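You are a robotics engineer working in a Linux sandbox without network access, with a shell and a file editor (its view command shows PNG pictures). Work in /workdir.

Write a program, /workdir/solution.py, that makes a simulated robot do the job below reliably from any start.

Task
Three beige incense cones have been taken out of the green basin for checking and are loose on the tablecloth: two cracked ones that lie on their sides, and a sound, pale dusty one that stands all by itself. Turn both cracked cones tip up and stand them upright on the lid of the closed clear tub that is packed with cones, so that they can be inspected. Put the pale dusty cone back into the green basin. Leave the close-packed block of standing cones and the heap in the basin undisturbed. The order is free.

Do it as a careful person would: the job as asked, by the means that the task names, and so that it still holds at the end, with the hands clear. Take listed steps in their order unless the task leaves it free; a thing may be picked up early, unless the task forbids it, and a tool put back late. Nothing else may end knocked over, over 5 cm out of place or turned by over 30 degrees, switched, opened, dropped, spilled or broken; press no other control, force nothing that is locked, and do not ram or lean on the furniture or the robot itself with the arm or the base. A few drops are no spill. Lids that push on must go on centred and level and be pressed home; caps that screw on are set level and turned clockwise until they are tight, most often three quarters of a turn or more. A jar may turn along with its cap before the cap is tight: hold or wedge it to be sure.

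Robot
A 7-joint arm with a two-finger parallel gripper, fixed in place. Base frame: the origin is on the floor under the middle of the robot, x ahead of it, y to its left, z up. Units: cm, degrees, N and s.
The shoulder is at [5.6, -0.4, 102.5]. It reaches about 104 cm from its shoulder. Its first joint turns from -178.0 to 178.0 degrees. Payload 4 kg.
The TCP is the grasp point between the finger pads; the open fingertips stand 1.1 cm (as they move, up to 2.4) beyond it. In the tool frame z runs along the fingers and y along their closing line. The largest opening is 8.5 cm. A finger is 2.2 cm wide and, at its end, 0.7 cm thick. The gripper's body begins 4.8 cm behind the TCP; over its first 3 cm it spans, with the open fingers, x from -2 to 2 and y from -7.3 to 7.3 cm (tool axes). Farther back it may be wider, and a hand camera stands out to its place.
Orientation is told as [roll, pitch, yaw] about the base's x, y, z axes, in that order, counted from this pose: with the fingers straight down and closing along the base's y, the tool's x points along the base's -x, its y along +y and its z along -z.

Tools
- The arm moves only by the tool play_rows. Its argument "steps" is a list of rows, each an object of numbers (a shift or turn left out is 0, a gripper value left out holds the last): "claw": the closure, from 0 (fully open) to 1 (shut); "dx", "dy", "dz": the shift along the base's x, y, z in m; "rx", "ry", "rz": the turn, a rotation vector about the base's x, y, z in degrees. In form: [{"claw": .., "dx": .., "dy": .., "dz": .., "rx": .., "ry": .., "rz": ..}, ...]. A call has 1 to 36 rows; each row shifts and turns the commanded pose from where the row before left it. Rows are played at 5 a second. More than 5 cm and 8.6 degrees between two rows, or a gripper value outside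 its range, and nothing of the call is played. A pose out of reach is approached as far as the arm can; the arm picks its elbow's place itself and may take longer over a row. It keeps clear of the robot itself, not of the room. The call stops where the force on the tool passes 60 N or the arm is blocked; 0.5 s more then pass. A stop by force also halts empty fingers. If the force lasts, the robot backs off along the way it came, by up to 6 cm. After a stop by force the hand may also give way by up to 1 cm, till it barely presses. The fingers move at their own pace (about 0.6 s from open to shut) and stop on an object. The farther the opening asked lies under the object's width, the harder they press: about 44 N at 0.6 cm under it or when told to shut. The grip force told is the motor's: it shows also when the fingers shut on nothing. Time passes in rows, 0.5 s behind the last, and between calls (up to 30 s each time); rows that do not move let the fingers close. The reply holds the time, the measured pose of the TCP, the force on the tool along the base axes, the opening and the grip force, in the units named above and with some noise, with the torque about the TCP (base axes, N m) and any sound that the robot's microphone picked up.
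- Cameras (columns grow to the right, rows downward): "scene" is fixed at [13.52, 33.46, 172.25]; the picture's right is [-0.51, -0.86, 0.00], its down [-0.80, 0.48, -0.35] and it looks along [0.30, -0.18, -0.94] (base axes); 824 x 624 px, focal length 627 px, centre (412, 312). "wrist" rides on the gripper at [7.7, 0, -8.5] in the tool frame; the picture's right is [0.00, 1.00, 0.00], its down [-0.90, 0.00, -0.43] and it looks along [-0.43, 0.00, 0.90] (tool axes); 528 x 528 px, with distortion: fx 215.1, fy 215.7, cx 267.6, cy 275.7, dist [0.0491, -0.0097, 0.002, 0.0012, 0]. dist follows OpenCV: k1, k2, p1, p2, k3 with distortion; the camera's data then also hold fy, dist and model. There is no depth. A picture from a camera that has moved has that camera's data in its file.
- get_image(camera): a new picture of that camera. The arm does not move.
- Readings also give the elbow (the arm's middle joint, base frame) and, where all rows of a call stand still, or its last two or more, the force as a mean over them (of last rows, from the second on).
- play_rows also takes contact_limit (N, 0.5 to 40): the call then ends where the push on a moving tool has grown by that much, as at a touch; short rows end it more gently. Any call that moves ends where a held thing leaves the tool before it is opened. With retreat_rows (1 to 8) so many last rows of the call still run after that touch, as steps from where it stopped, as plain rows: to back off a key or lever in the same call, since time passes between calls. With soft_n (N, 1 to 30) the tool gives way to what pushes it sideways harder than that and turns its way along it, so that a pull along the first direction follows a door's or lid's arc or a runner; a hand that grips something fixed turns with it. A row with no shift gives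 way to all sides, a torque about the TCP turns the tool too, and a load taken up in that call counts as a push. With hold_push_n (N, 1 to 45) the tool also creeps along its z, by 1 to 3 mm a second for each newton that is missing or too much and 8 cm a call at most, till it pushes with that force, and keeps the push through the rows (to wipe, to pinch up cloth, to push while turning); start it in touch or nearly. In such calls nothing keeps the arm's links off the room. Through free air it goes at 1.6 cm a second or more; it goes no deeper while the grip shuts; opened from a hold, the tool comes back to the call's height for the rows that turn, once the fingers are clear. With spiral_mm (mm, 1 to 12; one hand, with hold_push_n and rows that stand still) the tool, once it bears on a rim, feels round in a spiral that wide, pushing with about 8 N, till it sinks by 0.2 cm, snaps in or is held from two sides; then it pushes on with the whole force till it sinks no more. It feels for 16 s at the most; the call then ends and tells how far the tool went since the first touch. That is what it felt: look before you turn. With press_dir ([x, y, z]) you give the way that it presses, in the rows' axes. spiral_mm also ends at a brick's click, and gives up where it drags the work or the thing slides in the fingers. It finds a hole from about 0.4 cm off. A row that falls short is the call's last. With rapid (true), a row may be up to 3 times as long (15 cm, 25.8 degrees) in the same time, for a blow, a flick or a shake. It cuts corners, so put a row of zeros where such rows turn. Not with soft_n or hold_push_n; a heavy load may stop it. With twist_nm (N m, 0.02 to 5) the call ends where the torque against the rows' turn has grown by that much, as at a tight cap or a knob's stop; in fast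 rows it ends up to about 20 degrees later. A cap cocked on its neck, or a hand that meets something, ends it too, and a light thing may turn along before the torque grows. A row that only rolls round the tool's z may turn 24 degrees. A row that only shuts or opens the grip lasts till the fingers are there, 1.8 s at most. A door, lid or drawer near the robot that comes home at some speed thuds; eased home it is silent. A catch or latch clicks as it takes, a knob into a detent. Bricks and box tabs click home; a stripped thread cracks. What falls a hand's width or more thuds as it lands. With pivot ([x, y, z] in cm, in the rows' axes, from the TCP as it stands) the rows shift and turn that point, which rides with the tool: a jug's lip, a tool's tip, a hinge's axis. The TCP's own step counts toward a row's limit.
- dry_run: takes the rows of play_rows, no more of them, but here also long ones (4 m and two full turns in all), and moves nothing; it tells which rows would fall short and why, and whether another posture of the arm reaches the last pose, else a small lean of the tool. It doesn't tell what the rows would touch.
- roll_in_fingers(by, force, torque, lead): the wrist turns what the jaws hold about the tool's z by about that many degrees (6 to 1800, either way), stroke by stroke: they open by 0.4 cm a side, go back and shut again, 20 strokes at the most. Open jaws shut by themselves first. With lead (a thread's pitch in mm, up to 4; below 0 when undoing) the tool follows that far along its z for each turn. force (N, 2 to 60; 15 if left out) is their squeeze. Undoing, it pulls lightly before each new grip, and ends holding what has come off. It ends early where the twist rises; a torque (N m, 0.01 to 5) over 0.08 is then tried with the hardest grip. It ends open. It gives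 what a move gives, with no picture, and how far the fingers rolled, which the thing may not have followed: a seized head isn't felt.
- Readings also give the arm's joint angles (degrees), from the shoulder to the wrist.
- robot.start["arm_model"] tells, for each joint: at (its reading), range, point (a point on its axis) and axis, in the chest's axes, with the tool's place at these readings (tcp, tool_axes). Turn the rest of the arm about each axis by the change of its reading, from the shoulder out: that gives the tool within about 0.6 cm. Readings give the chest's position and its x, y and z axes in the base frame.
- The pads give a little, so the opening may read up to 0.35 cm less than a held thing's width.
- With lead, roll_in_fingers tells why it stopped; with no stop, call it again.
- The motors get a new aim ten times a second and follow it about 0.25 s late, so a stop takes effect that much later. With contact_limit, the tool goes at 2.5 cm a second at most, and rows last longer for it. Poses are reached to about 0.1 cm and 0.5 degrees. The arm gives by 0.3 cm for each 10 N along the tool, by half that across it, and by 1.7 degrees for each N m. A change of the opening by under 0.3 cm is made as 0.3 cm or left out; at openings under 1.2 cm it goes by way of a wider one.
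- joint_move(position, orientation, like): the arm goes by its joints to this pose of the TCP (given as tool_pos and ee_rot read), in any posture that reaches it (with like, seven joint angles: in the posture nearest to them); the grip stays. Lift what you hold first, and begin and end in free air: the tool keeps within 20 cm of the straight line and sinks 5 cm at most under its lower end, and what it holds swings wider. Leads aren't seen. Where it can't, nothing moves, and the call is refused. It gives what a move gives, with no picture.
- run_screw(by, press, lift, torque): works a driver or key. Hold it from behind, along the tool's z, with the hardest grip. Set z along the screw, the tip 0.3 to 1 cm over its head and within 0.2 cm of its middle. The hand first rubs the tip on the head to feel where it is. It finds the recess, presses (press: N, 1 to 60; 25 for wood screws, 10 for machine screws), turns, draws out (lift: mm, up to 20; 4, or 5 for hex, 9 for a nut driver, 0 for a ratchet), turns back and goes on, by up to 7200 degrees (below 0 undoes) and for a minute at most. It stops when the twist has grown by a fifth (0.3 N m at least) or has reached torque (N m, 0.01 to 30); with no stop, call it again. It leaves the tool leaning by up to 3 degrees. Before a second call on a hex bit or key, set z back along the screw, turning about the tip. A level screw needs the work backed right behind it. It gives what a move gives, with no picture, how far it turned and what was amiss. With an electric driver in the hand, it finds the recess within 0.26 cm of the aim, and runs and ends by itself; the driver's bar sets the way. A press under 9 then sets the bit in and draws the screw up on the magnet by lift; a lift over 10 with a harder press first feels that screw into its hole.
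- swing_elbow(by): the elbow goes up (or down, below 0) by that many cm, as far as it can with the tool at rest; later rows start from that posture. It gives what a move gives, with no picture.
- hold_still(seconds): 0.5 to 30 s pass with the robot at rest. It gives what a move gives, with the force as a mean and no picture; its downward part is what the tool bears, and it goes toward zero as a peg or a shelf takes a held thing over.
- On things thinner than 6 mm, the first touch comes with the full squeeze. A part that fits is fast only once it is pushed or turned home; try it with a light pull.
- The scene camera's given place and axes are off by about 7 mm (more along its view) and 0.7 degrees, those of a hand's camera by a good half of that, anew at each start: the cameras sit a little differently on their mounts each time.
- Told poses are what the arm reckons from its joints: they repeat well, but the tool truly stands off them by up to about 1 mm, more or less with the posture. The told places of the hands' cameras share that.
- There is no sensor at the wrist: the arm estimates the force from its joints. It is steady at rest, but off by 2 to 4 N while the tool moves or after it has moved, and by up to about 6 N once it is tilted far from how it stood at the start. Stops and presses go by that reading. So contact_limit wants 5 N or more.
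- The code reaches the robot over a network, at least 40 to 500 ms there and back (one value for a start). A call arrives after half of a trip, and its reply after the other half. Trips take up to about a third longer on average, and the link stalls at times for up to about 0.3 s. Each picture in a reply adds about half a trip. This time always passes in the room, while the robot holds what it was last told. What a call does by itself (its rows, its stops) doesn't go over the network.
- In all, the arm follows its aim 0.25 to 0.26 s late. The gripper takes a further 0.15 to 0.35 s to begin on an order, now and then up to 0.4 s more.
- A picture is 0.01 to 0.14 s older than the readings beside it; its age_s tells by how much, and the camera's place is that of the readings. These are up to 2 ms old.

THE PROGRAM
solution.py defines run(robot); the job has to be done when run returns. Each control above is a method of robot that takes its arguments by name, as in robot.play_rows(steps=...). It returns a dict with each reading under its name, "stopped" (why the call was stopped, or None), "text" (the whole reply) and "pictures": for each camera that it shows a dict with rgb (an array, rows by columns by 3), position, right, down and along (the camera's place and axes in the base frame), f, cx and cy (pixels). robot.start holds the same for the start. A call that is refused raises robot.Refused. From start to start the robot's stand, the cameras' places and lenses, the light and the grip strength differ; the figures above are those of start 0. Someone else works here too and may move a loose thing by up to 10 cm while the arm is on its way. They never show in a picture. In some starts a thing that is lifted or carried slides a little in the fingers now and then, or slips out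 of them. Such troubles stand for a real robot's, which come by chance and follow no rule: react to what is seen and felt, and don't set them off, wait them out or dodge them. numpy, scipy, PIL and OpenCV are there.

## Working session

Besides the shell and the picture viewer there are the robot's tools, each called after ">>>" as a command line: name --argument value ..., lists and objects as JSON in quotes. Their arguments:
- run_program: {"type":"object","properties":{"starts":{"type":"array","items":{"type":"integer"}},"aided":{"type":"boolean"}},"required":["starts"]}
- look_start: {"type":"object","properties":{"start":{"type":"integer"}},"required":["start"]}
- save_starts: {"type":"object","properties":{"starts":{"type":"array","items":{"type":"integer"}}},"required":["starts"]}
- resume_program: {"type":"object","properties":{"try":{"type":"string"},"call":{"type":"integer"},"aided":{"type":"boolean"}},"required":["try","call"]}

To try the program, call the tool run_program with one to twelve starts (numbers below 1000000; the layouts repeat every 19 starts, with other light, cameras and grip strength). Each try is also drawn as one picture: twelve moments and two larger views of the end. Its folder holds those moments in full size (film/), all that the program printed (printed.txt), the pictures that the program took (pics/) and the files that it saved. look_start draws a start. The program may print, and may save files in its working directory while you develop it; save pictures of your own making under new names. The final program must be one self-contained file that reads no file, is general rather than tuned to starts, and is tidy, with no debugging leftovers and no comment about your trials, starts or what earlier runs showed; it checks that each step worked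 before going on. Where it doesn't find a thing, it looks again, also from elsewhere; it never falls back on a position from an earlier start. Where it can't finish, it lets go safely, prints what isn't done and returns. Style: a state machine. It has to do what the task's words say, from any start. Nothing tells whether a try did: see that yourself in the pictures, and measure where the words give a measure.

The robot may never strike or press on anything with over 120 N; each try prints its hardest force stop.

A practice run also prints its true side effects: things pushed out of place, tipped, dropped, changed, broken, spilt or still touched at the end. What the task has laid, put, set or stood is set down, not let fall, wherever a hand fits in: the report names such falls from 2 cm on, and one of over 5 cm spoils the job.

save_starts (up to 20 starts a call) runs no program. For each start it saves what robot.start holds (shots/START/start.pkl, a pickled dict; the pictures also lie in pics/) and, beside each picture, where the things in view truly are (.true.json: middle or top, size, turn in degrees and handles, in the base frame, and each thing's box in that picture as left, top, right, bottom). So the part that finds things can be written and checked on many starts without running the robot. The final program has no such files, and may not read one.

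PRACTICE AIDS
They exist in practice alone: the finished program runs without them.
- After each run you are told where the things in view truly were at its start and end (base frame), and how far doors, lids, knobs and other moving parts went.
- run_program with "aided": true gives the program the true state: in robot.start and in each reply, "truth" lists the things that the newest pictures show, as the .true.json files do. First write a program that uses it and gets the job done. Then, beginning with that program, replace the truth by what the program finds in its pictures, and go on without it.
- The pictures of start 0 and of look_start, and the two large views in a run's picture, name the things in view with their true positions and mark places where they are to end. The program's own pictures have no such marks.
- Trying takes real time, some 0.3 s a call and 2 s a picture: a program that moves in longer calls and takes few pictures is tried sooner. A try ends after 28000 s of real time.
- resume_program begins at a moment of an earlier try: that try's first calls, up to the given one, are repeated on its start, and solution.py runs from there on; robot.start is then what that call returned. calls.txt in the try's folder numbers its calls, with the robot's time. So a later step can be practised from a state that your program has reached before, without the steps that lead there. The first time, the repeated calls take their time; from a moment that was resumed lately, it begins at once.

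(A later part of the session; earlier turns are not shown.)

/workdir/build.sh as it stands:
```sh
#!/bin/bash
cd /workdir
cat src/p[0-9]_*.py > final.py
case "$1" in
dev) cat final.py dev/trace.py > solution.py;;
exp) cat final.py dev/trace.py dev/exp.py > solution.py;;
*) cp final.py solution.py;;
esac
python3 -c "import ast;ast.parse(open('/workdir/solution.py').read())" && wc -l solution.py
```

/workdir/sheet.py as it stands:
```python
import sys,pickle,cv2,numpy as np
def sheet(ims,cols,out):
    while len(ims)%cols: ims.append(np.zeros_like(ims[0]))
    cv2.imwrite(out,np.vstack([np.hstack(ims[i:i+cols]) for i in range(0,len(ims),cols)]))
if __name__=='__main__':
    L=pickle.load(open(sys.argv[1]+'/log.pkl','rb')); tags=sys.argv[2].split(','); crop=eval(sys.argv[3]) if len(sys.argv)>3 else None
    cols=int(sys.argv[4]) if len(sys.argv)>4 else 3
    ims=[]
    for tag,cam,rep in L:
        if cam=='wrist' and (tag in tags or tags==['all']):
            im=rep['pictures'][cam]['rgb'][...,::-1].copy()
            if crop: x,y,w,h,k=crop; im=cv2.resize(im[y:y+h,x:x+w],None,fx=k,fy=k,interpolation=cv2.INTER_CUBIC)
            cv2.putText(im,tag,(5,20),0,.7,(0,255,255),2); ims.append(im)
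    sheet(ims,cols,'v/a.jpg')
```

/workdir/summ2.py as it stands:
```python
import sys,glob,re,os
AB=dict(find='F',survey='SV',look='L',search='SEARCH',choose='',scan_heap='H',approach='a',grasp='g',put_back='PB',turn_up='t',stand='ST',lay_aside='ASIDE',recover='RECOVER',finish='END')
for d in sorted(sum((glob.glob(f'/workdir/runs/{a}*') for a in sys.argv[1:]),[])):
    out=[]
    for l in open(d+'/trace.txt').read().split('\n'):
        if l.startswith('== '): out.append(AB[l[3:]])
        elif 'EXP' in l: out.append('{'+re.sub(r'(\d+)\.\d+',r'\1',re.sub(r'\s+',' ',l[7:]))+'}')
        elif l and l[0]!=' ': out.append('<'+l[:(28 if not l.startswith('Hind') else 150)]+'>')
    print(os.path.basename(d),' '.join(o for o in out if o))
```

>>> run_program --starts '[30,31,32,33,34,35]' --aided true

```text
start 30: the program ran to its end; ended at 307 s after 199 calls; force stops 0; side effects: none; picture: runs/011_start30/film.png
truly, at the start (base frame, cm): cracked cone middle [52.4, 16.8, 76.6], turned -44.0 degrees; tub lid middle [60.1, 6.4, 81.7], turned -45.0 degrees; cracked cone middle [52.5, 23.9, 76.6], turned -71.0 degrees; dusty cone middle [41.7, 20.5, 78.1], turned -45.0 degrees; basin middle [30.3, 38.9, 80.6], turned -45.0 degrees; incense cone middle [24.5, 36.8, 79.0], turned -152.0 degrees; broken cone middle [28.4, 32.8, 79.0], turned 26.0 degrees; incense cone middle [28.8, 38.1, 79.1], turned -34.0 degrees; incense cone middle [26.0, 32.7, 79.2], turned -112.0 degrees; incense cone middle [25.2, 42.6, 79.4], turned -43.0 degrees; incense cone middle [29.5, 40.2, 78.7], turned 157.0 degrees; incense cone middle [27.9, 36.3, 78.6], turned 164.0 degrees; incense cone middle [25.2, 33.2, 78.6], turned 149.0 degrees; incense cone middle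 [21.7, 42.4, 79.3], turned 100.0 degrees; incense cone middle [29.9, 42.5, 79.8], turned -161.0 degrees; incense cone middle [27.0, 44.3, 79.0], turned 15.0 degrees
truly, at the end (base frame, cm): cracked cone middle [60.8, 3.7, 83.9], turned -30.0 degrees; tub lid middle [60.1, 6.4, 81.7], turned -45.0 degrees; cracked cone middle [56.7, 6.3, 83.9], turned -139.0 degrees; dusty cone middle [35.3, 32.9, 79.9], turned -97.0 degrees; basin middle [30.3, 38.9, 80.6], turned -45.0 degrees; incense cone middle [33.6, 29.4, 79.0], turned -105.0 degrees; incense cone middle [35.3, 30.7, 77.8], turned -174.0 degrees; incense cone middle [37.8, 32.8, 78.8], turned -106.0 degrees; incense cone middle [38.9, 34.7, 78.6], turned 59.0 degrees; broken cone middle [30.8, 27.7, 78.3], turned 89.0 degrees; incense cone middle [33.7, 30.0, 77.3], turned 144.0 degrees; incense cone middle [33.1, 32.5, 78.5], turned -154.0 degrees; incense cone middle [36.0, 32.4, 77.5], turned 18.0 degrees; incense cone middle [31.2, 29.1, 78.2], turned -149.0 degrees; incense cone middle [40.1, 35.6, 78.2], turned 96.0 degrees; broken cone middle [30.0, 29.1, 78.5], turned 35.0 degrees
The cone isn't where it was; looking again.
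The cone isn't where it was; looking again.
The cone isn't where it was; looking again.
Done: both cracked cones stand on the lid, and the dusty one is in the basin.

start 31: the program ran to its end; ended at 296 s after 166 calls; force stops 0; side effects: none; picture: runs/011_start31/film.png
truly, at the start (base frame, cm): cracked cone middle [55.9, 13.3, 76.6], turned -44.0 degrees; tub lid middle [63.6, 2.9, 81.7], turned -45.0 degrees; cracked cone middle [56.0, 20.4, 76.6], turned -71.0 degrees; dusty cone middle [45.2, 17.0, 78.1], turned -45.0 degrees; basin middle [33.8, 35.4, 80.6], turned -45.0 degrees; incense cone middle [44.0, 38.0, 79.8], turned 93.0 degrees; incense cone middle [42.5, 31.1, 78.6], turned 59.0 degrees; incense cone middle [43.7, 33.9, 79.0], turned 68.0 degrees; incense cone middle [44.9, 36.0, 78.5], turned -158.0 degrees; incense cone middle [39.7, 40.1, 79.7], turned -9.0 degrees; incense cone middle [39.9, 32.6, 78.6], turned -128.0 degrees; incense cone middle [37.9, 33.5, 79.1], turned -115.0 degrees; incense cone middle [41.5, 36.1, 79.2], turned -113.0 degrees; incense cone middle [42.5, 35.6, 78.2], turned 117.0 degrees; incense cone middle [41.3, 29.3, 78.8], turned -106.0 degrees; incense cone middle [42.6, 33.8, 78.3], turned 58.0 degrees
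truly, at the end (base frame, cm): cracked cone middle [64.3, 0.2, 83.9], turned -35.0 degrees; tub lid middle [63.6, 2.9, 81.7], turned -45.0 degrees; cracked cone middle [60.6, 3.1, 83.9], turned -142.0 degrees; dusty cone middle [37.4, 30.4, 80.7], turned -4.0 degrees; basin middle [33.8, 35.4, 80.6], turned -45.0 degrees; incense cone middle [37.1, 25.9, 79.0], turned -105.0 degrees; incense cone middle [38.8, 27.2, 77.8], turned -174.0 degrees; incense cone middle [41.3, 29.3, 78.8], turned -106.0 degrees; incense cone middle [42.5, 31.1, 78.6], turned 59.0 degrees; broken cone middle [34.4, 24.2, 78.3], turned 89.0 degrees; incense cone middle [36.6, 29.0, 78.5], turned -154.0 degrees; incense cone middle [37.3, 26.4, 77.3], turned 144.0 degrees; incense cone middle [39.6, 28.9, 77.5], turned 17.0 degrees; incense cone middle [34.7, 25.5, 78.2], turned -149.0 degrees; incense cone middle [43.7, 32.1, 78.2], turned 96.0 degrees; broken cone middle [33.5, 25.6, 78.5], turned 35.0 degrees
The cone isn't where it was; looking again.
The cone isn't where it was; looking again.
Done: both cracked cones stand on the lid, and the dusty one is in the basin.

start 32: the program ran to its end; ended at 342 s after 203 calls; force stops 0; side effects: none; picture: runs/011_start32/film.png
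truly, at the start (base frame, cm): cracked cone middle [55.9, 20.3, 76.6], turned -44.0 degrees; tub lid middle [63.6, 9.9, 81.7], turned -45.0 degrees; cracked cone middle [56.0, 27.5, 76.6], turned -71.0 degrees; dusty cone middle [45.2, 24.1, 78.1], turned -45.0 degrees; basin middle [33.8, 42.5, 80.6], turned -45.0 degrees; broken cone middle [34.4, 31.3, 78.3], turned 89.0 degrees; broken cone middle [33.5, 32.6, 78.5], turned 35.0 degrees; incense cone middle [37.1, 33.0, 79.0], turned -105.0 degrees; incense cone middle [32.2, 33.1, 78.8], turned 109.0 degrees; incense cone middle [32.7, 31.7, 77.9], turned 59.0 degrees; incense cone middle [34.7, 32.6, 78.2], turned -149.0 degrees; broken cone middle [33.0, 34.3, 78.5], turned -149.0 degrees; broken cone middle [31.8, 35.4, 78.5], turned 130.0 degrees; broken cone middle [31.9, 36.4, 79.0], turned 26.0 degrees; incense cone middle [36.6, 36.0, 78.5], turned -154.0 degrees; incense cone middle [29.5, 36.2, 79.2], turned -112.0 degrees
truly, at the end (base frame, cm): cracked cone middle [64.6, 7.4, 83.9], turned -28.0 degrees; tub lid middle [63.6, 9.9, 81.7], turned -45.0 degrees; cracked cone middle [60.4, 9.8, 83.9], turned -135.0 degrees; dusty cone middle [38.7, 36.7, 79.9], turned 14.0 degrees; basin middle [33.8, 42.5, 80.6], turned -45.0 degrees; incense cone middle [37.1, 33.0, 79.0], turned -105.0 degrees; incense cone middle [40.1, 34.6, 77.7], turned 141.0 degrees; incense cone middle [38.8, 34.2, 77.8], turned -174.0 degrees; incense cone middle [41.3, 36.3, 78.8], turned -106.0 degrees; incense cone middle [42.5, 38.2, 78.6], turned 59.0 degrees; incense cone middle [41.7, 35.4, 77.4], turned -22.0 degrees; broken cone middle [34.4, 31.3, 78.3], turned 89.0 degrees; incense cone middle [37.3, 33.5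, 77.3], turned 144.0 degrees; incense cone middle [36.6, 36.0, 78.5], turned -154.0 degrees; incense cone middle [39.6, 36.0, 77.5], turned 18.0 degrees; incense cone middle [43.7, 38.4, 77.4], turned -7.0 degrees
The cone isn't where it was; looking again.
The cone isn't where it was; looking again.
The cone isn't where it was; looking again.
Done: both cracked cones stand on the lid, and the dusty one is in the basin.

start 33: the program ran to its end; ended at 276 s after 166 calls; force stops 0; side effects: none; picture: runs/011_start33/film.png
truly, at the start (base frame, cm): cracked cone middle [59.4, 16.8, 76.6], turned -44.0 degrees; tub lid middle [67.2, 6.4, 81.7], turned -45.0 degrees; cracked cone middle [59.5, 23.9, 76.6], turned -71.0 degrees; dusty cone middle [48.8, 20.5, 78.1], turned -45.0 degrees; basin middle [37.4, 38.9, 80.6], turned -45.0 degrees; incense cone middle [40.6, 29.4, 79.0], turned -105.0 degrees; broken cone middle [37.9, 27.7, 78.3], turned 89.0 degrees; broken cone middle [37.0, 29.1, 78.5], turned 35.0 degrees; incense cone middle [38.3, 29.1, 78.2], turned -149.0 degrees; incense cone middle [35.7, 29.5, 78.8], turned 109.0 degrees; incense cone middle [42.3, 30.7, 77.8], turned -174.0 degrees; incense cone middle [36.2, 28.2, 77.9], turned 59.0 degrees; incense cone middle [40.2, 32.5, 78.5], turned -154.0 degrees; incense cone middle [43.6, 31.0, 77.7], turned 141.0 degrees; broken cone middle [36.6, 30.7, 78.5], turned -149.0 degrees; incense cone middle [40.8, 30.0, 77.3], turned 144.0 degrees
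truly, at the end (base frame, cm): cracked cone middle [68.1, 3.6, 83.9], turned -32.0 degrees; tub lid middle [67.2, 6.4, 81.7], turned -45.0 degrees; cracked cone middle [64.0, 6.4, 83.9], turned -139.0 degrees; dusty cone middle [41.0, 33.9, 80.8], turned -72.0 degrees; basin middle [37.4, 38.9, 80.6], turned -45.0 degrees; incense cone middle [40.6, 29.4, 79.0], turned -105.0 degrees; incense cone middle [43.6, 31.0, 77.7], turned 141.0 degrees; incense cone middle [42.3, 30.7, 77.8], turned -174.0 degrees; incense cone middle [44.9, 32.8, 78.8], turned -106.0 degrees; incense cone middle [46.0, 34.7, 78.6], turned 59.0 degrees; incense cone middle [45.3, 31.9, 77.4], turned -22.0 degrees; broken cone middle [37.9, 27.7, 78.3], turned 89.0 degrees; incense cone middle [40.8, 30.0, 77.3], turned 144.0 degrees; incense cone middle [40.2, 32.5, 78.5], turned -154.0 degrees; incense cone middle [43.1, 32.4, 77.5], turned 18.0 degrees; incense cone middle [47.2, 34.8, 77.4], turned -7.0 degrees
The cone isn't where it was; looking again.
The cone isn't where it was; looking again.
Done: both cracked cones stand on the lid, and the dusty one is in the basin.

start 34: the program ran to its end; ended at 334 s after 201 calls; force stops 0; side effects: none; picture: runs/011_start34/film.png
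truly, at the start (base frame, cm): cracked cone middle [52.4, 16.8, 76.6], turned -44.0 degrees; tub lid middle [60.1, 6.4, 81.7], turned -45.0 degrees; cracked cone middle [52.5, 23.9, 76.6], turned -71.0 degrees; dusty cone middle [41.7, 20.5, 78.1], turned -45.0 degrees; basin middle [30.3, 38.9, 80.6], turned -45.0 degrees; incense cone middle [28.8, 38.1, 79.1], turned -34.0 degrees; broken cone middle [28.4, 32.8, 79.0], turned 26.0 degrees; incense cone middle [29.5, 40.2, 78.7], turned 157.0 degrees; incense cone middle [30.9, 36.8, 78.8], turned -1.0 degrees; incense cone middle [24.6, 36.8, 79.0], turned -152.0 degrees; incense cone middle [30.0, 42.5, 79.8], turned -161.0 degrees; incense cone middle [27.9, 36.3, 78.6], turned 164.0 degrees; incense cone middle [26.0, 32.7, 79.2], turned -112.0 degrees; incense cone middle [32.5, 38.9, 78.6], turned -70.0 degrees; incense cone middle [34.4, 37.1, 79.1], turned -115.0 degrees; incense cone middle [32.1, 37.1, 78.1], turned 49.0 degrees
truly, at the end (base frame, cm): cracked cone middle [61.0, 3.6, 83.9], turned -31.0 degrees; tub lid middle [60.1, 6.4, 81.7], turned -45.0 degrees; cracked cone middle [56.9, 6.2, 83.9], turned -139.0 degrees; dusty cone middle [35.3, 35.6, 80.0], turned -15.0 degrees; basin middle [30.3, 38.9, 80.6], turned -45.0 degrees; incense cone middle [33.6, 29.4, 79.0], turned -105.0 degrees; incense cone middle [35.3, 30.7, 77.8], turned -174.0 degrees; incense cone middle [37.8, 32.8, 78.8], turned -106.0 degrees; incense cone middle [38.9, 34.6, 78.6], turned 59.0 degrees; broken cone middle [30.8, 27.7, 78.3], turned 89.0 degrees; incense cone middle [33.7, 30.0, 77.3], turned 144.0 degrees; incense cone middle [33.1, 32.5, 78.5], turned -154.0 degrees; incense cone middle [36.0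, 32.4, 77.5], turned 19.0 degrees; incense cone middle [31.2, 29.0, 78.2], turned -149.0 degrees; broken cone middle [30.0, 29.1, 78.5], turned 35.0 degrees; incense cone middle [40.1, 35.6, 78.2], turned 96.0 degrees
The cone isn't where it was; looking again.
The cone isn't where it was; looking again.
The cone isn't where it was; looking again.
Done: both cracked cones stand on the lid, and the dusty one is in the basin.

start 35: the program ran to its end; ended at 312 s after 202 calls; force stops 0; side effects: none; picture: runs/011_start35/film.png
truly, at the start (base frame, cm): cracked cone middle [59.4, 16.8, 76.6], turned -44.0 degrees; tub lid middle [67.2, 6.4, 81.7], turned -45.0 degrees; cracked cone middle [59.5, 23.9, 76.6], turned -71.0 degrees; dusty cone middle [48.8, 20.5, 78.1], turned -45.0 degrees; basin middle [37.4, 38.9, 80.6], turned -45.0 degrees; broken cone middle [37.0, 29.1, 78.5], turned 35.0 degrees; incense cone middle [40.6, 29.4, 79.0], turned -105.0 degrees; incense cone middle [36.2, 28.2, 77.9], turned 59.0 degrees; incense cone middle [35.7, 29.5, 78.8], turned 109.0 degrees; incense cone middle [38.3, 29.1, 78.2], turned -149.0 degrees; broken cone middle [36.6, 30.7, 78.5], turned -149.0 degrees; incense cone middle [40.8, 30.0, 77.3], turned 144.0 degrees; broken cone middle [35.4, 31.8, 78.5], turned 130.0 degrees; incense cone middle [32.5, 29.4, 77.5], turned -119.0 degrees; broken cone middle [37.4, 31.0, 77.9], turned -81.0 degrees; incense cone middle [42.3, 30.7, 77.8], turned -174.0 degrees
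truly, at the end (base frame, cm): cracked cone middle [68.1, 3.8, 83.9], turned -32.0 degrees; tub lid middle [67.1, 6.4, 81.7], turned -45.0 degrees; cracked cone middle [64.0, 6.4, 83.9], turned -140.0 degrees; dusty cone middle [42.9, 33.3, 79.4], turned 36.0 degrees; basin middle [37.4, 38.9, 80.6], turned -45.0 degrees; incense cone middle [40.6, 29.4, 79.0], turned -105.0 degrees; incense cone middle [42.3, 30.7, 77.8], turned -174.0 degrees; incense cone middle [44.9, 32.8, 78.8], turned -106.0 degrees; incense cone middle [46.0, 34.7, 78.6], turned 59.0 degrees; broken cone middle [37.9, 27.7, 78.3], turned 89.0 degrees; incense cone middle [40.8, 30.0, 77.3], turned 144.0 degrees; incense cone middle [40.2, 32.5, 78.5], turned -154.0 degrees; incense cone middle [43.1, 32.4, 77.5], turned 18.0 degrees; incense cone middle [38.3, 29.1, 78.2], turned -149.0 degrees; broken cone middle [37.0, 29.1, 78.5], turned 35.0 degrees; incense cone middle [47.2, 35.6, 78.2], turned 96.0 degrees
The cone isn't where it was; looking again.
The cone isn't where it was; looking again.
The cone isn't where it was; looking again.
Done: both cracked cones stand on the lid, and the dusty one is in the basin.
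```

```bash
cd /workdir && python3 summ2.py 011; sed -i 's/^P_MOVE, P_DROP, SALT = .*/P_MOVE, P_DROP, SALT = 0.0, 0.6, 2/' dev/exp.py; ./build.sh exp
```

```text
011_start30 F SV H a g {move to [45 17 78] None} a <The cone isn't where it was;> L a g PB L a g {move to [46 17 76] -54} a <The cone isn't where it was;> L a g t ST L a g {move to [51 24 76] -0} a <The cone isn't where it was;> L a g t ST L END <Done: both cracked cones sta>
011_start31 F SV H a g {move to [51 20 78] None} a <The cone isn't where it was;> L a g PB L a g {move to [54 14 76] 69} a <The cone isn't where it was;> L a g t ST L a g t ST L END <Done: both cracked cones sta>
011_start32 F SV H a g {move to [54 21 78] None} a <The cone isn't where it was;> L a g PB L a g {move to [56 22 76] 55} a <The cone isn't where it was;> L a g t ST L a g {move to [50 21 76] -136} a <The cone isn't where it was;> L a g t ST L END <Done: both cracked cones sta>
011_start33 F SV H a g {move to [52 21 78] None} a <The cone isn't where it was;> L a g PB L a g {move to [60 20 76 ] 6} a <The cone isn't where it was;> L a g t ST L a g t ST L END <Done: both cracked cones sta>
011_start34 F SV H a g {move to [42 22 78 ] None} a <The cone isn't where it was;> L a g PB L a g {move to [47 19 76] -37} a <The cone isn't where it was;> L a g t ST L a g {move to [53 25 76 ] 132} a <The cone isn't where it was;> L a g t ST L END <Done: both cracked cones sta>
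011_start35 F SV H a g {move to [51 17 78] None} a <The cone isn't where it was;> L a g PB L a g {move to [59 14 76] -77} a <The cone isn't where it was;> L a g t ST L a g {move to [66 18 76] 67} a <The cone isn't where it was;> L a g t ST L END <Done: both cracked cones sta>
1395 solution.py
```

>>> run_program --starts '[30,31,32,33,34,35,36,37]' --aided true

```text
start 30: the program ran to its end; ended at 236 s after 159 calls; force stops 0; side effects: none; picture: runs/012_start30/film.png
truly, at the start (base frame, cm): cracked cone middle [52.4, 16.8, 76.6], turned -44.0 degrees; tub lid middle [60.1, 6.4, 81.7], turned -45.0 degrees; cracked cone middle [52.5, 23.9, 76.6], turned -71.0 degrees; dusty cone middle [41.7, 20.5, 78.1], turned -45.0 degrees; basin middle [30.3, 38.9, 80.6], turned -45.0 degrees; incense cone middle [24.5, 36.8, 79.0], turned -152.0 degrees; broken cone middle [28.4, 32.8, 79.0], turned 26.0 degrees; incense cone middle [28.8, 38.1, 79.1], turned -34.0 degrees; incense cone middle [26.0, 32.7, 79.2], turned -112.0 degrees; incense cone middle [25.2, 42.6, 79.4], turned -43.0 degrees; incense cone middle [29.5, 40.2, 78.7], turned 157.0 degrees; incense cone middle [27.9, 36.3, 78.6], turned 164.0 degrees; incense cone middle [25.2, 33.2, 78.6], turned 149.0 degrees; incense cone middle [21.7, 42.4, 79.3], turned 100.0 degrees; incense cone middle [29.9, 42.5, 79.8], turned -161.0 degrees; incense cone middle [27.0, 44.3, 79.0], turned 15.0 degrees
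truly, at the end (base frame, cm): cracked cone middle [60.9, 4.1, 83.9], turned 149.0 degrees; tub lid middle [60.0, 6.7, 81.7], turned -46.0 degrees; cracked cone middle [56.7, 6.8, 83.9], turned -140.0 degrees; dusty cone middle [35.9, 33.4, 79.5], turned -117.0 degrees; basin middle [30.3, 38.9, 80.6], turned -45.0 degrees; incense cone middle [33.6, 29.4, 79.0], turned -105.0 degrees; incense cone middle [35.3, 30.7, 77.8], turned -174.0 degrees; incense cone middle [37.8, 32.8, 78.8], turned -106.0 degrees; incense cone middle [38.9, 34.7, 78.6], turned 59.0 degrees; broken cone middle [30.8, 27.7, 78.3], turned 89.0 degrees; incense cone middle [33.7, 30.0, 77.3], turned 144.0 degrees; incense cone middle [33.1, 32.5, 78.5], turned -154.0 degrees; incense cone middle [36.0, 32.4, 77.5], turned 18.0 degrees; incense cone middle [31.2, 29.1, 78.2], turned -149.0 degrees; incense cone middle [40.1, 35.6, 78.2], turned 96.0 degrees; broken cone middle [30.0, 29.1, 78.5], turned 35.0 degrees
The cone slipped out of the fingers; looking for it.
The cone slipped out of the fingers; looking for it.
Done: both cracked cones stand on the lid, and the dusty one is in the basin.

start 31: the program ran to its end; ended at 266 s after 150 calls; force stops 0; side effects: none; picture: runs/012_start31/film.png
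truly, at the start (base frame, cm): cracked cone middle [55.9, 13.3, 76.6], turned -44.0 degrees; tub lid middle [63.6, 2.9, 81.7], turned -45.0 degrees; cracked cone middle [56.0, 20.4, 76.6], turned -71.0 degrees; dusty cone middle [45.2, 17.0, 78.1], turned -45.0 degrees; basin middle [33.8, 35.4, 80.6], turned -45.0 degrees; incense cone middle [44.0, 38.0, 79.8], turned 93.0 degrees; incense cone middle [42.5, 31.1, 78.6], turned 59.0 degrees; incense cone middle [43.7, 33.9, 79.0], turned 68.0 degrees; incense cone middle [44.9, 36.0, 78.5], turned -158.0 degrees; incense cone middle [39.7, 40.1, 79.7], turned -9.0 degrees; incense cone middle [39.9, 32.6, 78.6], turned -128.0 degrees; incense cone middle [37.9, 33.5, 79.1], turned -115.0 degrees; incense cone middle [41.5, 36.1, 79.2], turned -113.0 degrees; incense cone middle [42.5, 35.6, 78.2], turned 117.0 degrees; incense cone middle [41.3, 29.3, 78.8], turned -106.0 degrees; incense cone middle [42.6, 33.8, 78.3], turned 58.0 degrees
truly, at the end (base frame, cm): cracked cone middle [64.3, 0.1, 83.9], turned -35.0 degrees; tub lid middle [63.6, 2.9, 81.7], turned -45.0 degrees; cracked cone middle [60.4, 3.0, 83.9], turned -143.0 degrees; dusty cone middle [39.3, 31.0, 80.7], turned -47.0 degrees; basin middle [33.8, 35.4, 80.6], turned -45.0 degrees; incense cone middle [37.1, 25.9, 79.0], turned -105.0 degrees; incense cone middle [38.8, 27.2, 77.8], turned -174.0 degrees; incense cone middle [41.3, 29.3, 78.8], turned -106.0 degrees; incense cone middle [42.5, 31.1, 78.6], turned 59.0 degrees; broken cone middle [34.4, 24.2, 78.3], turned 89.0 degrees; incense cone middle [36.6, 29.0, 78.5], turned -154.0 degrees; incense cone middle [37.3, 26.4, 77.3], turned 144.0 degrees; incense cone middle [39.6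, 28.9, 77.5], turned 19.0 degrees; incense cone middle [34.7, 25.5, 78.2], turned -149.0 degrees; incense cone middle [43.7, 32.1, 78.2], turned 96.0 degrees; broken cone middle [33.5, 25.6, 78.5], turned 35.0 degrees
The cone slipped out of the fingers; looking for it.
The cone slipped out of the fingers; looking for it.
Done: both cracked cones stand on the lid, and the dusty one is in the basin.

start 32: the program ran to its end; ended at 283 s after 186 calls; force stops 0; side effects: none; picture: runs/012_start32/film.png
truly, at the start (base frame, cm): cracked cone middle [55.9, 20.3, 76.6], turned -44.0 degrees; tub lid middle [63.6, 9.9, 81.7], turned -45.0 degrees; cracked cone middle [56.0, 27.5, 76.6], turned -71.0 degrees; dusty cone middle [45.2, 24.1, 78.1], turned -45.0 degrees; basin middle [33.8, 42.5, 80.6], turned -45.0 degrees; broken cone middle [34.4, 31.3, 78.3], turned 89.0 degrees; broken cone middle [33.5, 32.6, 78.5], turned 35.0 degrees; incense cone middle [37.1, 33.0, 79.0], turned -105.0 degrees; incense cone middle [32.2, 33.1, 78.8], turned 109.0 degrees; incense cone middle [32.7, 31.7, 77.9], turned 59.0 degrees; incense cone middle [34.7, 32.6, 78.2], turned -149.0 degrees; broken cone middle [33.0, 34.3, 78.5], turned -149.0 degrees; broken cone middle [31.8, 35.4, 78.5], turned 130.0 degrees; broken cone middle [31.9, 36.4, 79.0], turned 26.0 degrees; incense cone middle [36.6, 36.0, 78.5], turned -154.0 degrees; incense cone middle [29.5, 36.2, 79.2], turned -112.0 degrees
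truly, at the end (base frame, cm): cracked cone middle [64.7, 7.4, 83.9], turned -26.0 degrees; tub lid middle [63.6, 9.9, 81.7], turned -45.0 degrees; cracked cone middle [60.5, 9.7, 83.9], turned -136.0 degrees; dusty cone middle [39.4, 38.2, 80.8], turned -55.0 degrees; basin middle [33.8, 42.5, 80.6], turned -45.0 degrees; incense cone middle [37.1, 33.0, 79.0], turned -105.0 degrees; incense cone middle [40.1, 34.6, 77.7], turned 141.0 degrees; incense cone middle [38.8, 34.2, 77.8], turned -174.0 degrees; incense cone middle [41.3, 36.3, 78.8], turned -106.0 degrees; incense cone middle [42.5, 38.2, 78.6], turned 59.0 degrees; incense cone middle [41.7, 35.4, 77.4], turned -22.0 degrees; broken cone middle [34.4, 31.3, 78.3], turned 89.0 degrees; incense cone middle [37.2, 33.5, 77.3], turned 144.0 degrees; incense cone middle [36.6, 36.0, 78.5], turned -154.0 degrees; incense cone middle [39.6, 36.0, 77.5], turned 18.0 degrees; incense cone middle [43.7, 38.4, 77.4], turned -7.0 degrees
The cone slipped out of the fingers; looking for it.
The cone slipped out of the fingers; looking for it.
Done: both cracked cones stand on the lid, and the dusty one is in the basin.

start 33: the program ran to its end; ended at 162 s after 101 calls; force stops 0; side effects: cone was dropped, not set down; picture: runs/012_start33/film.png
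truly, at the start (base frame, cm): cracked cone middle [59.4, 16.8, 76.6], turned -44.0 degrees; tub lid middle [67.2, 6.4, 81.7], turned -45.0 degrees; cracked cone middle [59.5, 23.9, 76.6], turned -71.0 degrees; dusty cone middle [48.8, 20.5, 78.1], turned -45.0 degrees; basin middle [37.4, 38.9, 80.6], turned -45.0 degrees; incense cone middle [40.6, 29.4, 79.0], turned -105.0 degrees; broken cone middle [37.9, 27.7, 78.3], turned 89.0 degrees; broken cone middle [37.0, 29.1, 78.5], turned 35.0 degrees; incense cone middle [38.3, 29.1, 78.2], turned -149.0 degrees; incense cone middle [35.7, 29.5, 78.8], turned 109.0 degrees; incense cone middle [42.3, 30.7, 77.8], turned -174.0 degrees; incense cone middle [36.2, 28.2, 77.9], turned 59.0 degrees; incense cone middle [40.2, 32.5, 78.5], turned -154.0 degrees; incense cone middle [43.6, 31.0, 77.7], turned 141.0 degrees; broken cone middle [36.6, 30.7, 78.5], turned -149.0 degrees; incense cone middle [40.8, 30.0, 77.3], turned 144.0 degrees
truly, at the end (base frame, cm): cracked cone middle [65.0, 13.1, 76.6], turned -161.0 degrees; tub lid middle [67.2, 6.4, 81.7], turned -45.0 degrees; cracked cone middle [68.1, 4.1, 83.9], turned -142.0 degrees; dusty cone middle [46.8, 31.9, 80.4], turned -57.0 degrees; basin middle [37.4, 38.9, 80.6], turned -45.0 degrees; incense cone middle [40.6, 29.4, 79.0], turned -105.0 degrees; incense cone middle [43.6, 31.1, 77.7], turned 141.0 degrees; incense cone middle [42.3, 30.7, 77.8], turned -174.0 degrees; incense cone middle [44.9, 32.8, 78.8], turned -103.0 degrees; incense cone middle [46.0, 34.7, 78.6], turned 60.0 degrees; incense cone middle [45.3, 31.9, 77.4], turned -22.0 degrees; broken cone middle [37.9, 27.7, 78.3], turned 89.0 degrees; incense cone middle [40.2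, 32.5, 78.5], turned -154.0 degrees; incense cone middle [40.8, 30.0, 77.3], turned 144.0 degrees; incense cone middle [43.1, 32.4, 77.5], turned 18.0 degrees; incense cone middle [47.2, 34.8, 77.4], turned -6.0 degrees
The cone slipped out of the fingers; looking for it.
The cone slipped out of the fingers; looking for it.
No cone that is left can be taken without touching something else.
Not done: only 1 of the two cracked cones stand on the lid.

start 34: the program ran to its end; ended at 235 s after 159 calls; force stops 0; side effects: none; picture: runs/012_start34/film.png
truly, at the start (base frame, cm): cracked cone middle [52.4, 16.8, 76.6], turned -44.0 degrees; tub lid middle [60.1, 6.4, 81.7], turned -45.0 degrees; cracked cone middle [52.5, 23.9, 76.6], turned -71.0 degrees; dusty cone middle [41.7, 20.5, 78.1], turned -45.0 degrees; basin middle [30.3, 38.9, 80.6], turned -45.0 degrees; incense cone middle [28.8, 38.1, 79.1], turned -34.0 degrees; broken cone middle [28.4, 32.8, 79.0], turned 26.0 degrees; incense cone middle [29.5, 40.2, 78.7], turned 157.0 degrees; incense cone middle [30.9, 36.8, 78.8], turned -1.0 degrees; incense cone middle [24.6, 36.8, 79.0], turned -152.0 degrees; incense cone middle [30.0, 42.5, 79.8], turned -161.0 degrees; incense cone middle [27.9, 36.3, 78.6], turned 164.0 degrees; incense cone middle [26.0, 32.7, 79.2], turned -112.0 degrees; incense cone middle [32.5, 38.9, 78.6], turned -70.0 degrees; incense cone middle [34.4, 37.1, 79.1], turned -115.0 degrees; incense cone middle [32.1, 37.1, 78.1], turned 49.0 degrees
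truly, at the end (base frame, cm): cracked cone middle [60.9, 3.5, 83.9], turned -30.0 degrees; tub lid middle [60.1, 6.4, 81.7], turned -45.0 degrees; cracked cone middle [57.1, 6.2, 83.9], turned -138.0 degrees; dusty cone middle [35.0, 30.4, 79.4], turned -31.0 degrees; basin middle [30.3, 38.9, 80.6], turned -45.0 degrees; incense cone middle [33.6, 29.4, 79.0], turned -105.0 degrees; incense cone middle [37.8, 32.8, 78.8], turned -106.0 degrees; incense cone middle [39.0, 34.7, 78.6], turned 59.0 degrees; broken cone middle [30.8, 27.7, 78.3], turned 89.0 degrees; incense cone middle [33.0, 32.5, 78.5], turned -154.0 degrees; incense cone middle [36.0, 32.4, 77.5], turned 17.0 degrees; incense cone middle [31.2, 29.0, 78.2], turned -149.0 degrees; incense cone middle [40.1, 35.6, 78.2], turned 96.0 degrees; broken cone middle [30.0, 29.1, 78.5], turned 35.0 degrees; incense cone middle [36.3, 33.9, 78.2], turned -80.0 degrees; incense cone middle [40.2, 37.4, 79.0], turned 68.0 degrees
The cone slipped out of the fingers; looking for it.
The cone slipped out of the fingers; looking for it.
Done: both cracked cones stand on the lid, and the dusty one is in the basin.

start 35: the program ran to its end; ended at 178 s after 129 calls; force stops 0; side effects: none; picture: runs/012_start35/film.png
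truly, at the start (base frame, cm): cracked cone middle [59.4, 16.8, 76.6], turned -44.0 degrees; tub lid middle [67.2, 6.4, 81.7], turned -45.0 degrees; cracked cone middle [59.5, 23.9, 76.6], turned -71.0 degrees; dusty cone middle [48.8, 20.5, 78.1], turned -45.0 degrees; basin middle [37.4, 38.9, 80.6], turned -45.0 degrees; broken cone middle [37.0, 29.1, 78.5], turned 35.0 degrees; incense cone middle [40.6, 29.4, 79.0], turned -105.0 degrees; incense cone middle [36.2, 28.2, 77.9], turned 59.0 degrees; incense cone middle [35.7, 29.5, 78.8], turned 109.0 degrees; incense cone middle [38.3, 29.1, 78.2], turned -149.0 degrees; broken cone middle [36.6, 30.7, 78.5], turned -149.0 degrees; incense cone middle [40.8, 30.0, 77.3], turned 144.0 degrees; broken cone middle [35.4, 31.8, 78.5], turned 130.0 degrees; incense cone middle [32.5, 29.4, 77.5], turned -119.0 degrees; broken cone middle [37.4, 31.0, 77.9], turned -81.0 degrees; incense cone middle [42.3, 30.7, 77.8], turned -174.0 degrees
truly, at the end (base frame, cm): cracked cone middle [68.2, 3.8, 83.9], turned -51.0 degrees; tub lid middle [67.2, 6.4, 81.7], turned -44.0 degrees; cracked cone middle [63.9, 6.3, 83.9], turned -140.0 degrees; dusty cone middle [43.9, 36.0, 79.8], turned 11.0 degrees; basin middle [37.4, 38.9, 80.6], turned -45.0 degrees; incense cone middle [40.6, 29.4, 79.0], turned -105.0 degrees; incense cone middle [42.3, 30.7, 77.8], turned -174.0 degrees; incense cone middle [44.9, 32.8, 78.8], turned -106.0 degrees; incense cone middle [46.0, 34.7, 78.6], turned 59.0 degrees; broken cone middle [37.9, 27.7, 78.3], turned 89.0 degrees; incense cone middle [40.8, 30.0, 77.3], turned 144.0 degrees; incense cone middle [40.2, 32.5, 78.5], turned -154.0 degrees; incense cone middle [43.1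, 32.4, 77.5], turned 18.0 degrees; incense cone middle [38.3, 29.1, 78.2], turned -149.0 degrees; broken cone middle [37.0, 29.1, 78.5], turned 35.0 degrees; incense cone middle [47.2, 35.6, 78.2], turned 96.0 degrees
The cone slipped out of the fingers; looking for it.
The cone slipped out of the fingers; looking for it.
Done: both cracked cones stand on the lid, and the dusty one is in the basin.

start 36: the program ran to its end; ended at 221 s after 156 calls; force stops 0; side effects: none; picture: runs/012_start36/film.png
truly, at the start (base frame, cm): cracked cone middle [52.4, 16.8, 76.6], turned -44.0 degrees; tub lid middle [60.1, 6.4, 81.7], turned -45.0 degrees; cracked cone middle [52.5, 23.9, 76.6], turned -71.0 degrees; dusty cone middle [41.7, 20.5, 78.1], turned -45.0 degrees; basin middle [30.3, 38.9, 80.6], turned -45.0 degrees; incense cone middle [33.6, 29.4, 79.0], turned -105.0 degrees; incense cone middle [38.9, 34.6, 78.6], turned 59.0 degrees; incense cone middle [37.8, 32.8, 78.8], turned -106.0 degrees; incense cone middle [36.5, 31.0, 77.7], turned 141.0 degrees; incense cone middle [33.1, 32.5, 78.5], turned -154.0 degrees; incense cone middle [35.3, 30.7, 77.8], turned -174.0 degrees; broken cone middle [30.8, 27.7, 78.3], turned 89.0 degrees; broken cone middle [30.0, 29.1, 78.5], turned 35.0 degrees; incense cone middle [31.2, 29.0, 78.2], turned -149.0 degrees; incense cone middle [38.2, 31.9, 77.4], turned -22.0 degrees; incense cone middle [36.0, 32.4, 77.5], turned 18.0 degrees
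truly, at the end (base frame, cm): cracked cone middle [61.1, 2.9, 83.9], turned -31.0 degrees; tub lid middle [60.1, 6.4, 81.7], turned -45.0 degrees; cracked cone middle [59.5, 7.1, 83.9], turned -138.0 degrees; dusty cone middle [32.7, 34.1, 80.9], turned -44.0 degrees; basin middle [30.3, 38.9, 80.6], turned -45.0 degrees; incense cone middle [33.6, 29.4, 79.0], turned -105.0 degrees; incense cone middle [36.5, 31.0, 77.7], turned 141.0 degrees; incense cone middle [35.3, 30.7, 77.8], turned -174.0 degrees; incense cone middle [37.8, 32.8, 78.8], turned -106.0 degrees; incense cone middle [38.9, 34.6, 78.6], turned 59.0 degrees; incense cone middle [38.2, 31.9, 77.4], turned -22.0 degrees; broken cone middle [30.8, 27.7, 78.3], turned 89.0 degrees; incense cone middle [33.7, 30.0, 77.3], turned 144.0 degrees; incense cone middle [33.1, 32.5, 78.5], turned -154.0 degrees; incense cone middle [36.0, 32.4, 77.5], turned 18.0 degrees; incense cone middle [40.2, 34.8, 77.4], turned -7.0 degrees
The cone slipped out of the fingers; looking for it.
The cone slipped out of the fingers; looking for it.
Done: both cracked cones stand on the lid, and the dusty one is in the basin.

start 37: the program ran to its end; ended at 243 s after 159 calls; force stops 0; side effects: none; picture: runs/012_start37/film.png
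truly, at the start (base frame, cm): cracked cone middle [52.4, 16.8, 76.6], turned -44.0 degrees; tub lid middle [60.1, 6.4, 81.7], turned -45.0 degrees; cracked cone middle [52.5, 23.9, 76.6], turned -71.0 degrees; dusty cone middle [41.7, 20.5, 78.1], turned -45.0 degrees; basin middle [30.3, 38.9, 80.6], turned -45.0 degrees; incense cone middle [33.6, 29.4, 79.0], turned -105.0 degrees; broken cone middle [30.8, 27.7, 78.3], turned 89.0 degrees; broken cone middle [30.0, 29.1, 78.5], turned 35.0 degrees; incense cone middle [33.1, 32.5, 78.5], turned -154.0 degrees; incense cone middle [31.2, 29.0, 78.2], turned -149.0 degrees; incense cone middle [28.7, 29.5, 78.8], turned 109.0 degrees; incense cone middle [35.3, 30.7, 77.8], turned -174.0 degrees; incense cone middle [36.5, 31.0, 77.7], turned 141.0 degrees; broken cone middle [29.5, 30.7, 78.5], turned -149.0 degrees; incense cone middle [37.8, 32.8, 78.8], turned -106.0 degrees; incense cone middle [29.2, 28.2, 77.9], turned 59.0 degrees
truly, at the end (base frame, cm): cracked cone middle [60.9, 3.7, 83.9], turned -31.0 degrees; tub lid middle [60.1, 6.4, 81.7], turned -45.0 degrees; cracked cone middle [56.8, 6.1, 83.9], turned -140.0 degrees; dusty cone middle [36.4, 31.9, 79.6], turned -104.0 degrees; basin middle [30.3, 38.9, 80.6], turned -45.0 degrees; incense cone middle [33.6, 29.4, 79.0], turned -105.0 degrees; incense cone middle [36.5, 31.0, 77.7], turned 141.0 degrees; incense cone middle [35.3, 30.7, 77.8], turned -174.0 degrees; incense cone middle [37.8, 32.8, 78.8], turned -106.0 degrees; incense cone middle [39.0, 34.7, 78.6], turned 59.0 degrees; incense cone middle [38.2, 31.9, 77.4], turned -22.0 degrees; broken cone middle [30.8, 27.7, 78.3], turned 89.0 degrees; incense cone middle [33.7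, 30.0, 77.3], turned 144.0 degrees; incense cone middle [33.1, 32.5, 78.5], turned -154.0 degrees; incense cone middle [36.0, 32.4, 77.5], turned 18.0 degrees; incense cone middle [40.2, 34.8, 77.4], turned -7.0 degrees
The cone slipped out of the fingers; looking for it.
The cone slipped out of the fingers; looking for it.
Done: both cracked cones stand on the lid, and the dusty one is in the basin.
```

```bash
cd /workdir; python3 summ2.py 012; tail -32 runs/012_start33/trace.txt | cut -c1-200
```

```text
012_start30 F SV H a g PB L a g t {drop at [60, 2, 86] [0, 86, -120]} <The cone slipped out of the > L a g t {drop at [59, 1, 86] [0, 47, -120]} <The cone slipped out of the > L a g t ST L a g t ST L END <Done: both cracked cones sta>
012_start31 F SV H a g PB {drop at [45, 17, 81] [-0, 0, 143]} <The cone slipped out of the > L a g PB {drop at [49, 20, 81] [-0, -0, 144]} <The cone slipped out of the > L a g PB L a g t ST L a g t ST L END <Done: both cracked cones sta>
012_start32 F SV H a g PB L a g t {drop at [58, 19, 82] [-0, 9, -117]} <The cone slipped out of the > L a g t ST L a g t {drop at [58, 17, 84] [0, 33, -117]} <The cone slipped out of the > L a g ASIDE L a g t ST L END <Done: both cracked cones sta>
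012_start33 F SV H a g PB {drop at [45, 31, 90] [-0, 0, 146]} <The cone slipped out of the > L a g t {drop at [63, 12, 86] [-0, 28, -121]} <The cone slipped out of the > L a g t ST L <No cone that is left can be > END <Not done: only 1 of the two >
012_start34 F SV H a g PB {drop at [37, 31, 88] [0, 0, 150]} <The cone slipped out of the > L a g t ST L a g t {drop at [54, 14, 83] [-0, 28, -121]} <The cone slipped out of the > L a g ASIDE L a g t ST L END <Done: both cracked cones sta>
012_start35 F SV H a g PB {drop at [41, 34, 85] [0, 0, 145]} <The cone slipped out of the > L a g t {drop at [64, 8, 86] [-0, 52, -122]} <The cone slipped out of the > L a g t ST L a g t ST L END <Done: both cracked cones sta>
012_start36 F SV H a g PB L a g t {drop at [55, 14, 83] [0, 14, -120]} <The cone slipped out of the > L a g t {drop at [59, 6, 86] [0, 69, -120]} <The cone slipped out of the > L a g ASIDE L a g t ST L END <Done: both cracked cones sta>
012_start37 F SV H a g PB {drop at [40, 30, 90] [0, -0, 150]} <The cone slipped out of the > L a g t ST L a g t {drop at [54, 13, 84] [0, 33, -121]} <The cone slipped out of the > L a g ASIDE L a g t ST L END <Done: both cracked cones sta>
  78 play 4 124.7 [59.38, 23.8, 80.09] [0.0, -4.8, 46.9] F [0.4, 0.2, -0.1] gap 1.57 [51, 59, 56, 81, -55, 64, -119] 
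== turn_up
  79 dry every row is in reach
  80 play 36 133.2 [61.2, 20.55, 79.97] [0.0, -4.8, -136.3] F [0.9, -0.9, 0.6] gap 1.4 [31, 55, 20, 67, -16, 65, 33] 
  81 play 3 134.7 [61.22, 20.2, 80.14] [0.0, -4.8, -121.8] F [0.2, 0.2, -1.5] gap 1.4 [30, 54, 18, 68, -13, 63, 46] 
  82 play 20 139.4 [67.22, 2.54, 85.75] [1.5, 86.0, -120.2] F [-0.6, -0.4, 1.8] gap 1.31 [-55, 83, -48, 88, -56, 47, 147] 
== stand
  83 pic wrist c[65.0, 13.0, 76.7]t102 t[67.2, 6.4, 81.7]t0 c[68.2, 4.1, 84.9]t10 d[46.8, 31.9, 80.4]t35 b[37.4, 38.9, 80.6]t0
   held was [-1.79  0.    1.81] [ 1.   -0.    0.08] now [-2.15 -0.05  1.6 ] [ 1.    0.05 -0.03] mis=0.04 world [68.07  3.81 85.33] lean 4.0
  84 play 2 141.2 [67.48, 2.81, 85.38] [1.7, 85.9, -120.1] F [-1.3, -1.8, 2.0] gap 1.31 [-54, 83, -48, 88, -56, 47, 148] 
  85 play 14 143.6 [67.48, 2.76, 84.86] [-1.0, 86.3, -122.6] F [-1.6, -1.2, 4.4] gap 1.31 [-54, 84, -48, 87, -55, 48, 148] stopped in row 8: the force on the tool changed by as much as was aske
  86 play 10 145.3 [67.49, 2.81, 84.86] [3.3, 86.3, -118.5] F [-0.7, -0.7, 4.9] gap 1.31 [-54, 84, -48, 87, -55, 47, 148] stopped in row 5: the force on the tool changed by as much as was aske
  87 play 1 146.7 [67.48, 2.8, 84.83] [-3.6, 85.8, -125.4] F [-0.6, -0.9, 2.3] gap 2.84 [-54, 84, -47, 87, -55, 47, 147] 
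  88 play 5 148.5 [65.06, -1.04, 85.98] [2.7, 85.8, -119.1] F [-0.8, -2.2, 2.7] gap 2.84 [-58, 81, -46, 88, -53, 51, 146] 
  89 play 4 150.1 [65.04, -1.0, 94.0] [0.8, 85.8, -120.9] F [-0.9, -0.4, 1.9] gap 2.84 [-60, 72, -49, 92, -54, 51, 140] 
== look
  90 play 12 153.5 [57.29, 17.27, 100.01] [0.1, 0.5, -121.8] F [-0.2, 0.8, -0.6] gap 2.84 [21, 33, 5, 69, -3, 77, 42] 
  91 play 1 155.3 [57.3, 17.25, 99.98] [0.1, 0.0, -121.9] F [0.2, -1.2, -0.4] gap 8.51 [21, 34, 5, 68, -3, 78, 42] 
  92 play 4 156.9 [62.72, 11.03, 95.84] [-0.2, -13.7, -111.3] F [0.4, -0.8, -0.1] gap 8.51 [19, 48, 6, 52, 6, 89, 54] 
  93 pic wrist c[65.0, 13.1, 76.6]t101 t[67.2, 6.4, 81.7]t0 c[68.1, 4.1, 83.9]t0 d[46.8, 31.9, 80.4]t35 b[37.4, 38.9, 80.6]t0
  94 play 5 159.2 [52.48, 7.68, 91.61] [-0.1, 16.0, -133.2] F [0.0, 0.2, -0.2] gap 8.51 [1, 23, -1, 106, -17, 40, 57] 
  95 pic wrist c[65.0, 13.1, 76.6]t101 t[67.2, 6.4, 81.7]t0 c[68.1, 4.1, 83.9]t0 d[46.8, 31.9, 80.4]t35 b[37.4, 38.9, 80.6]t0
  96 play 5 161.6 [50.61, 21.01, 95.39] [0.2, -8.0, -149.3] F [-0.3, 0.3, -0.8] gap 8.51 [35, 35, 17, 76, -8, 78, 12] 
  97 pic wrist c[65.0, 13.1, 76.6]t101 t[67.2, 6.4, 81.7]t0 c[68.1, 4.1, 83.9]t0 d[46.8, 31.9, 80.4]t35 b[37.4, 38.9, 80.6]t0
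   table 76.0 basin [37.42 38.78 76.  ] lid [66.99  6.71 82.1 ] 45.0 0.63 cpu 1.0
     c[68.08  4.17 83.99] az=None R=0.91 L=3.78 mis=0.01 y=0.062
     c[64.97 13.24 76.64] az=77 R=1.05 L=3.62 mis=0.03 y=0.064
== choose
No cone that is left can be taken without touching something else.
     c[59.48 23.95 76.57] az=-133 R=0.88 L=3.68 mis=0.04 y=0.053 Grip(azimuth=-132.99991353055398, tilt=5, gap=3.8, serves=True)
== finish
Not done: only 1 of the two cracked cones stand on the lid.
```

```bash
cd /workdir && python3 rq.py 012_start33 "g.ids('look')[-3:]" "(0,0,528,400,1)" 3
```

```text
(no output)
```

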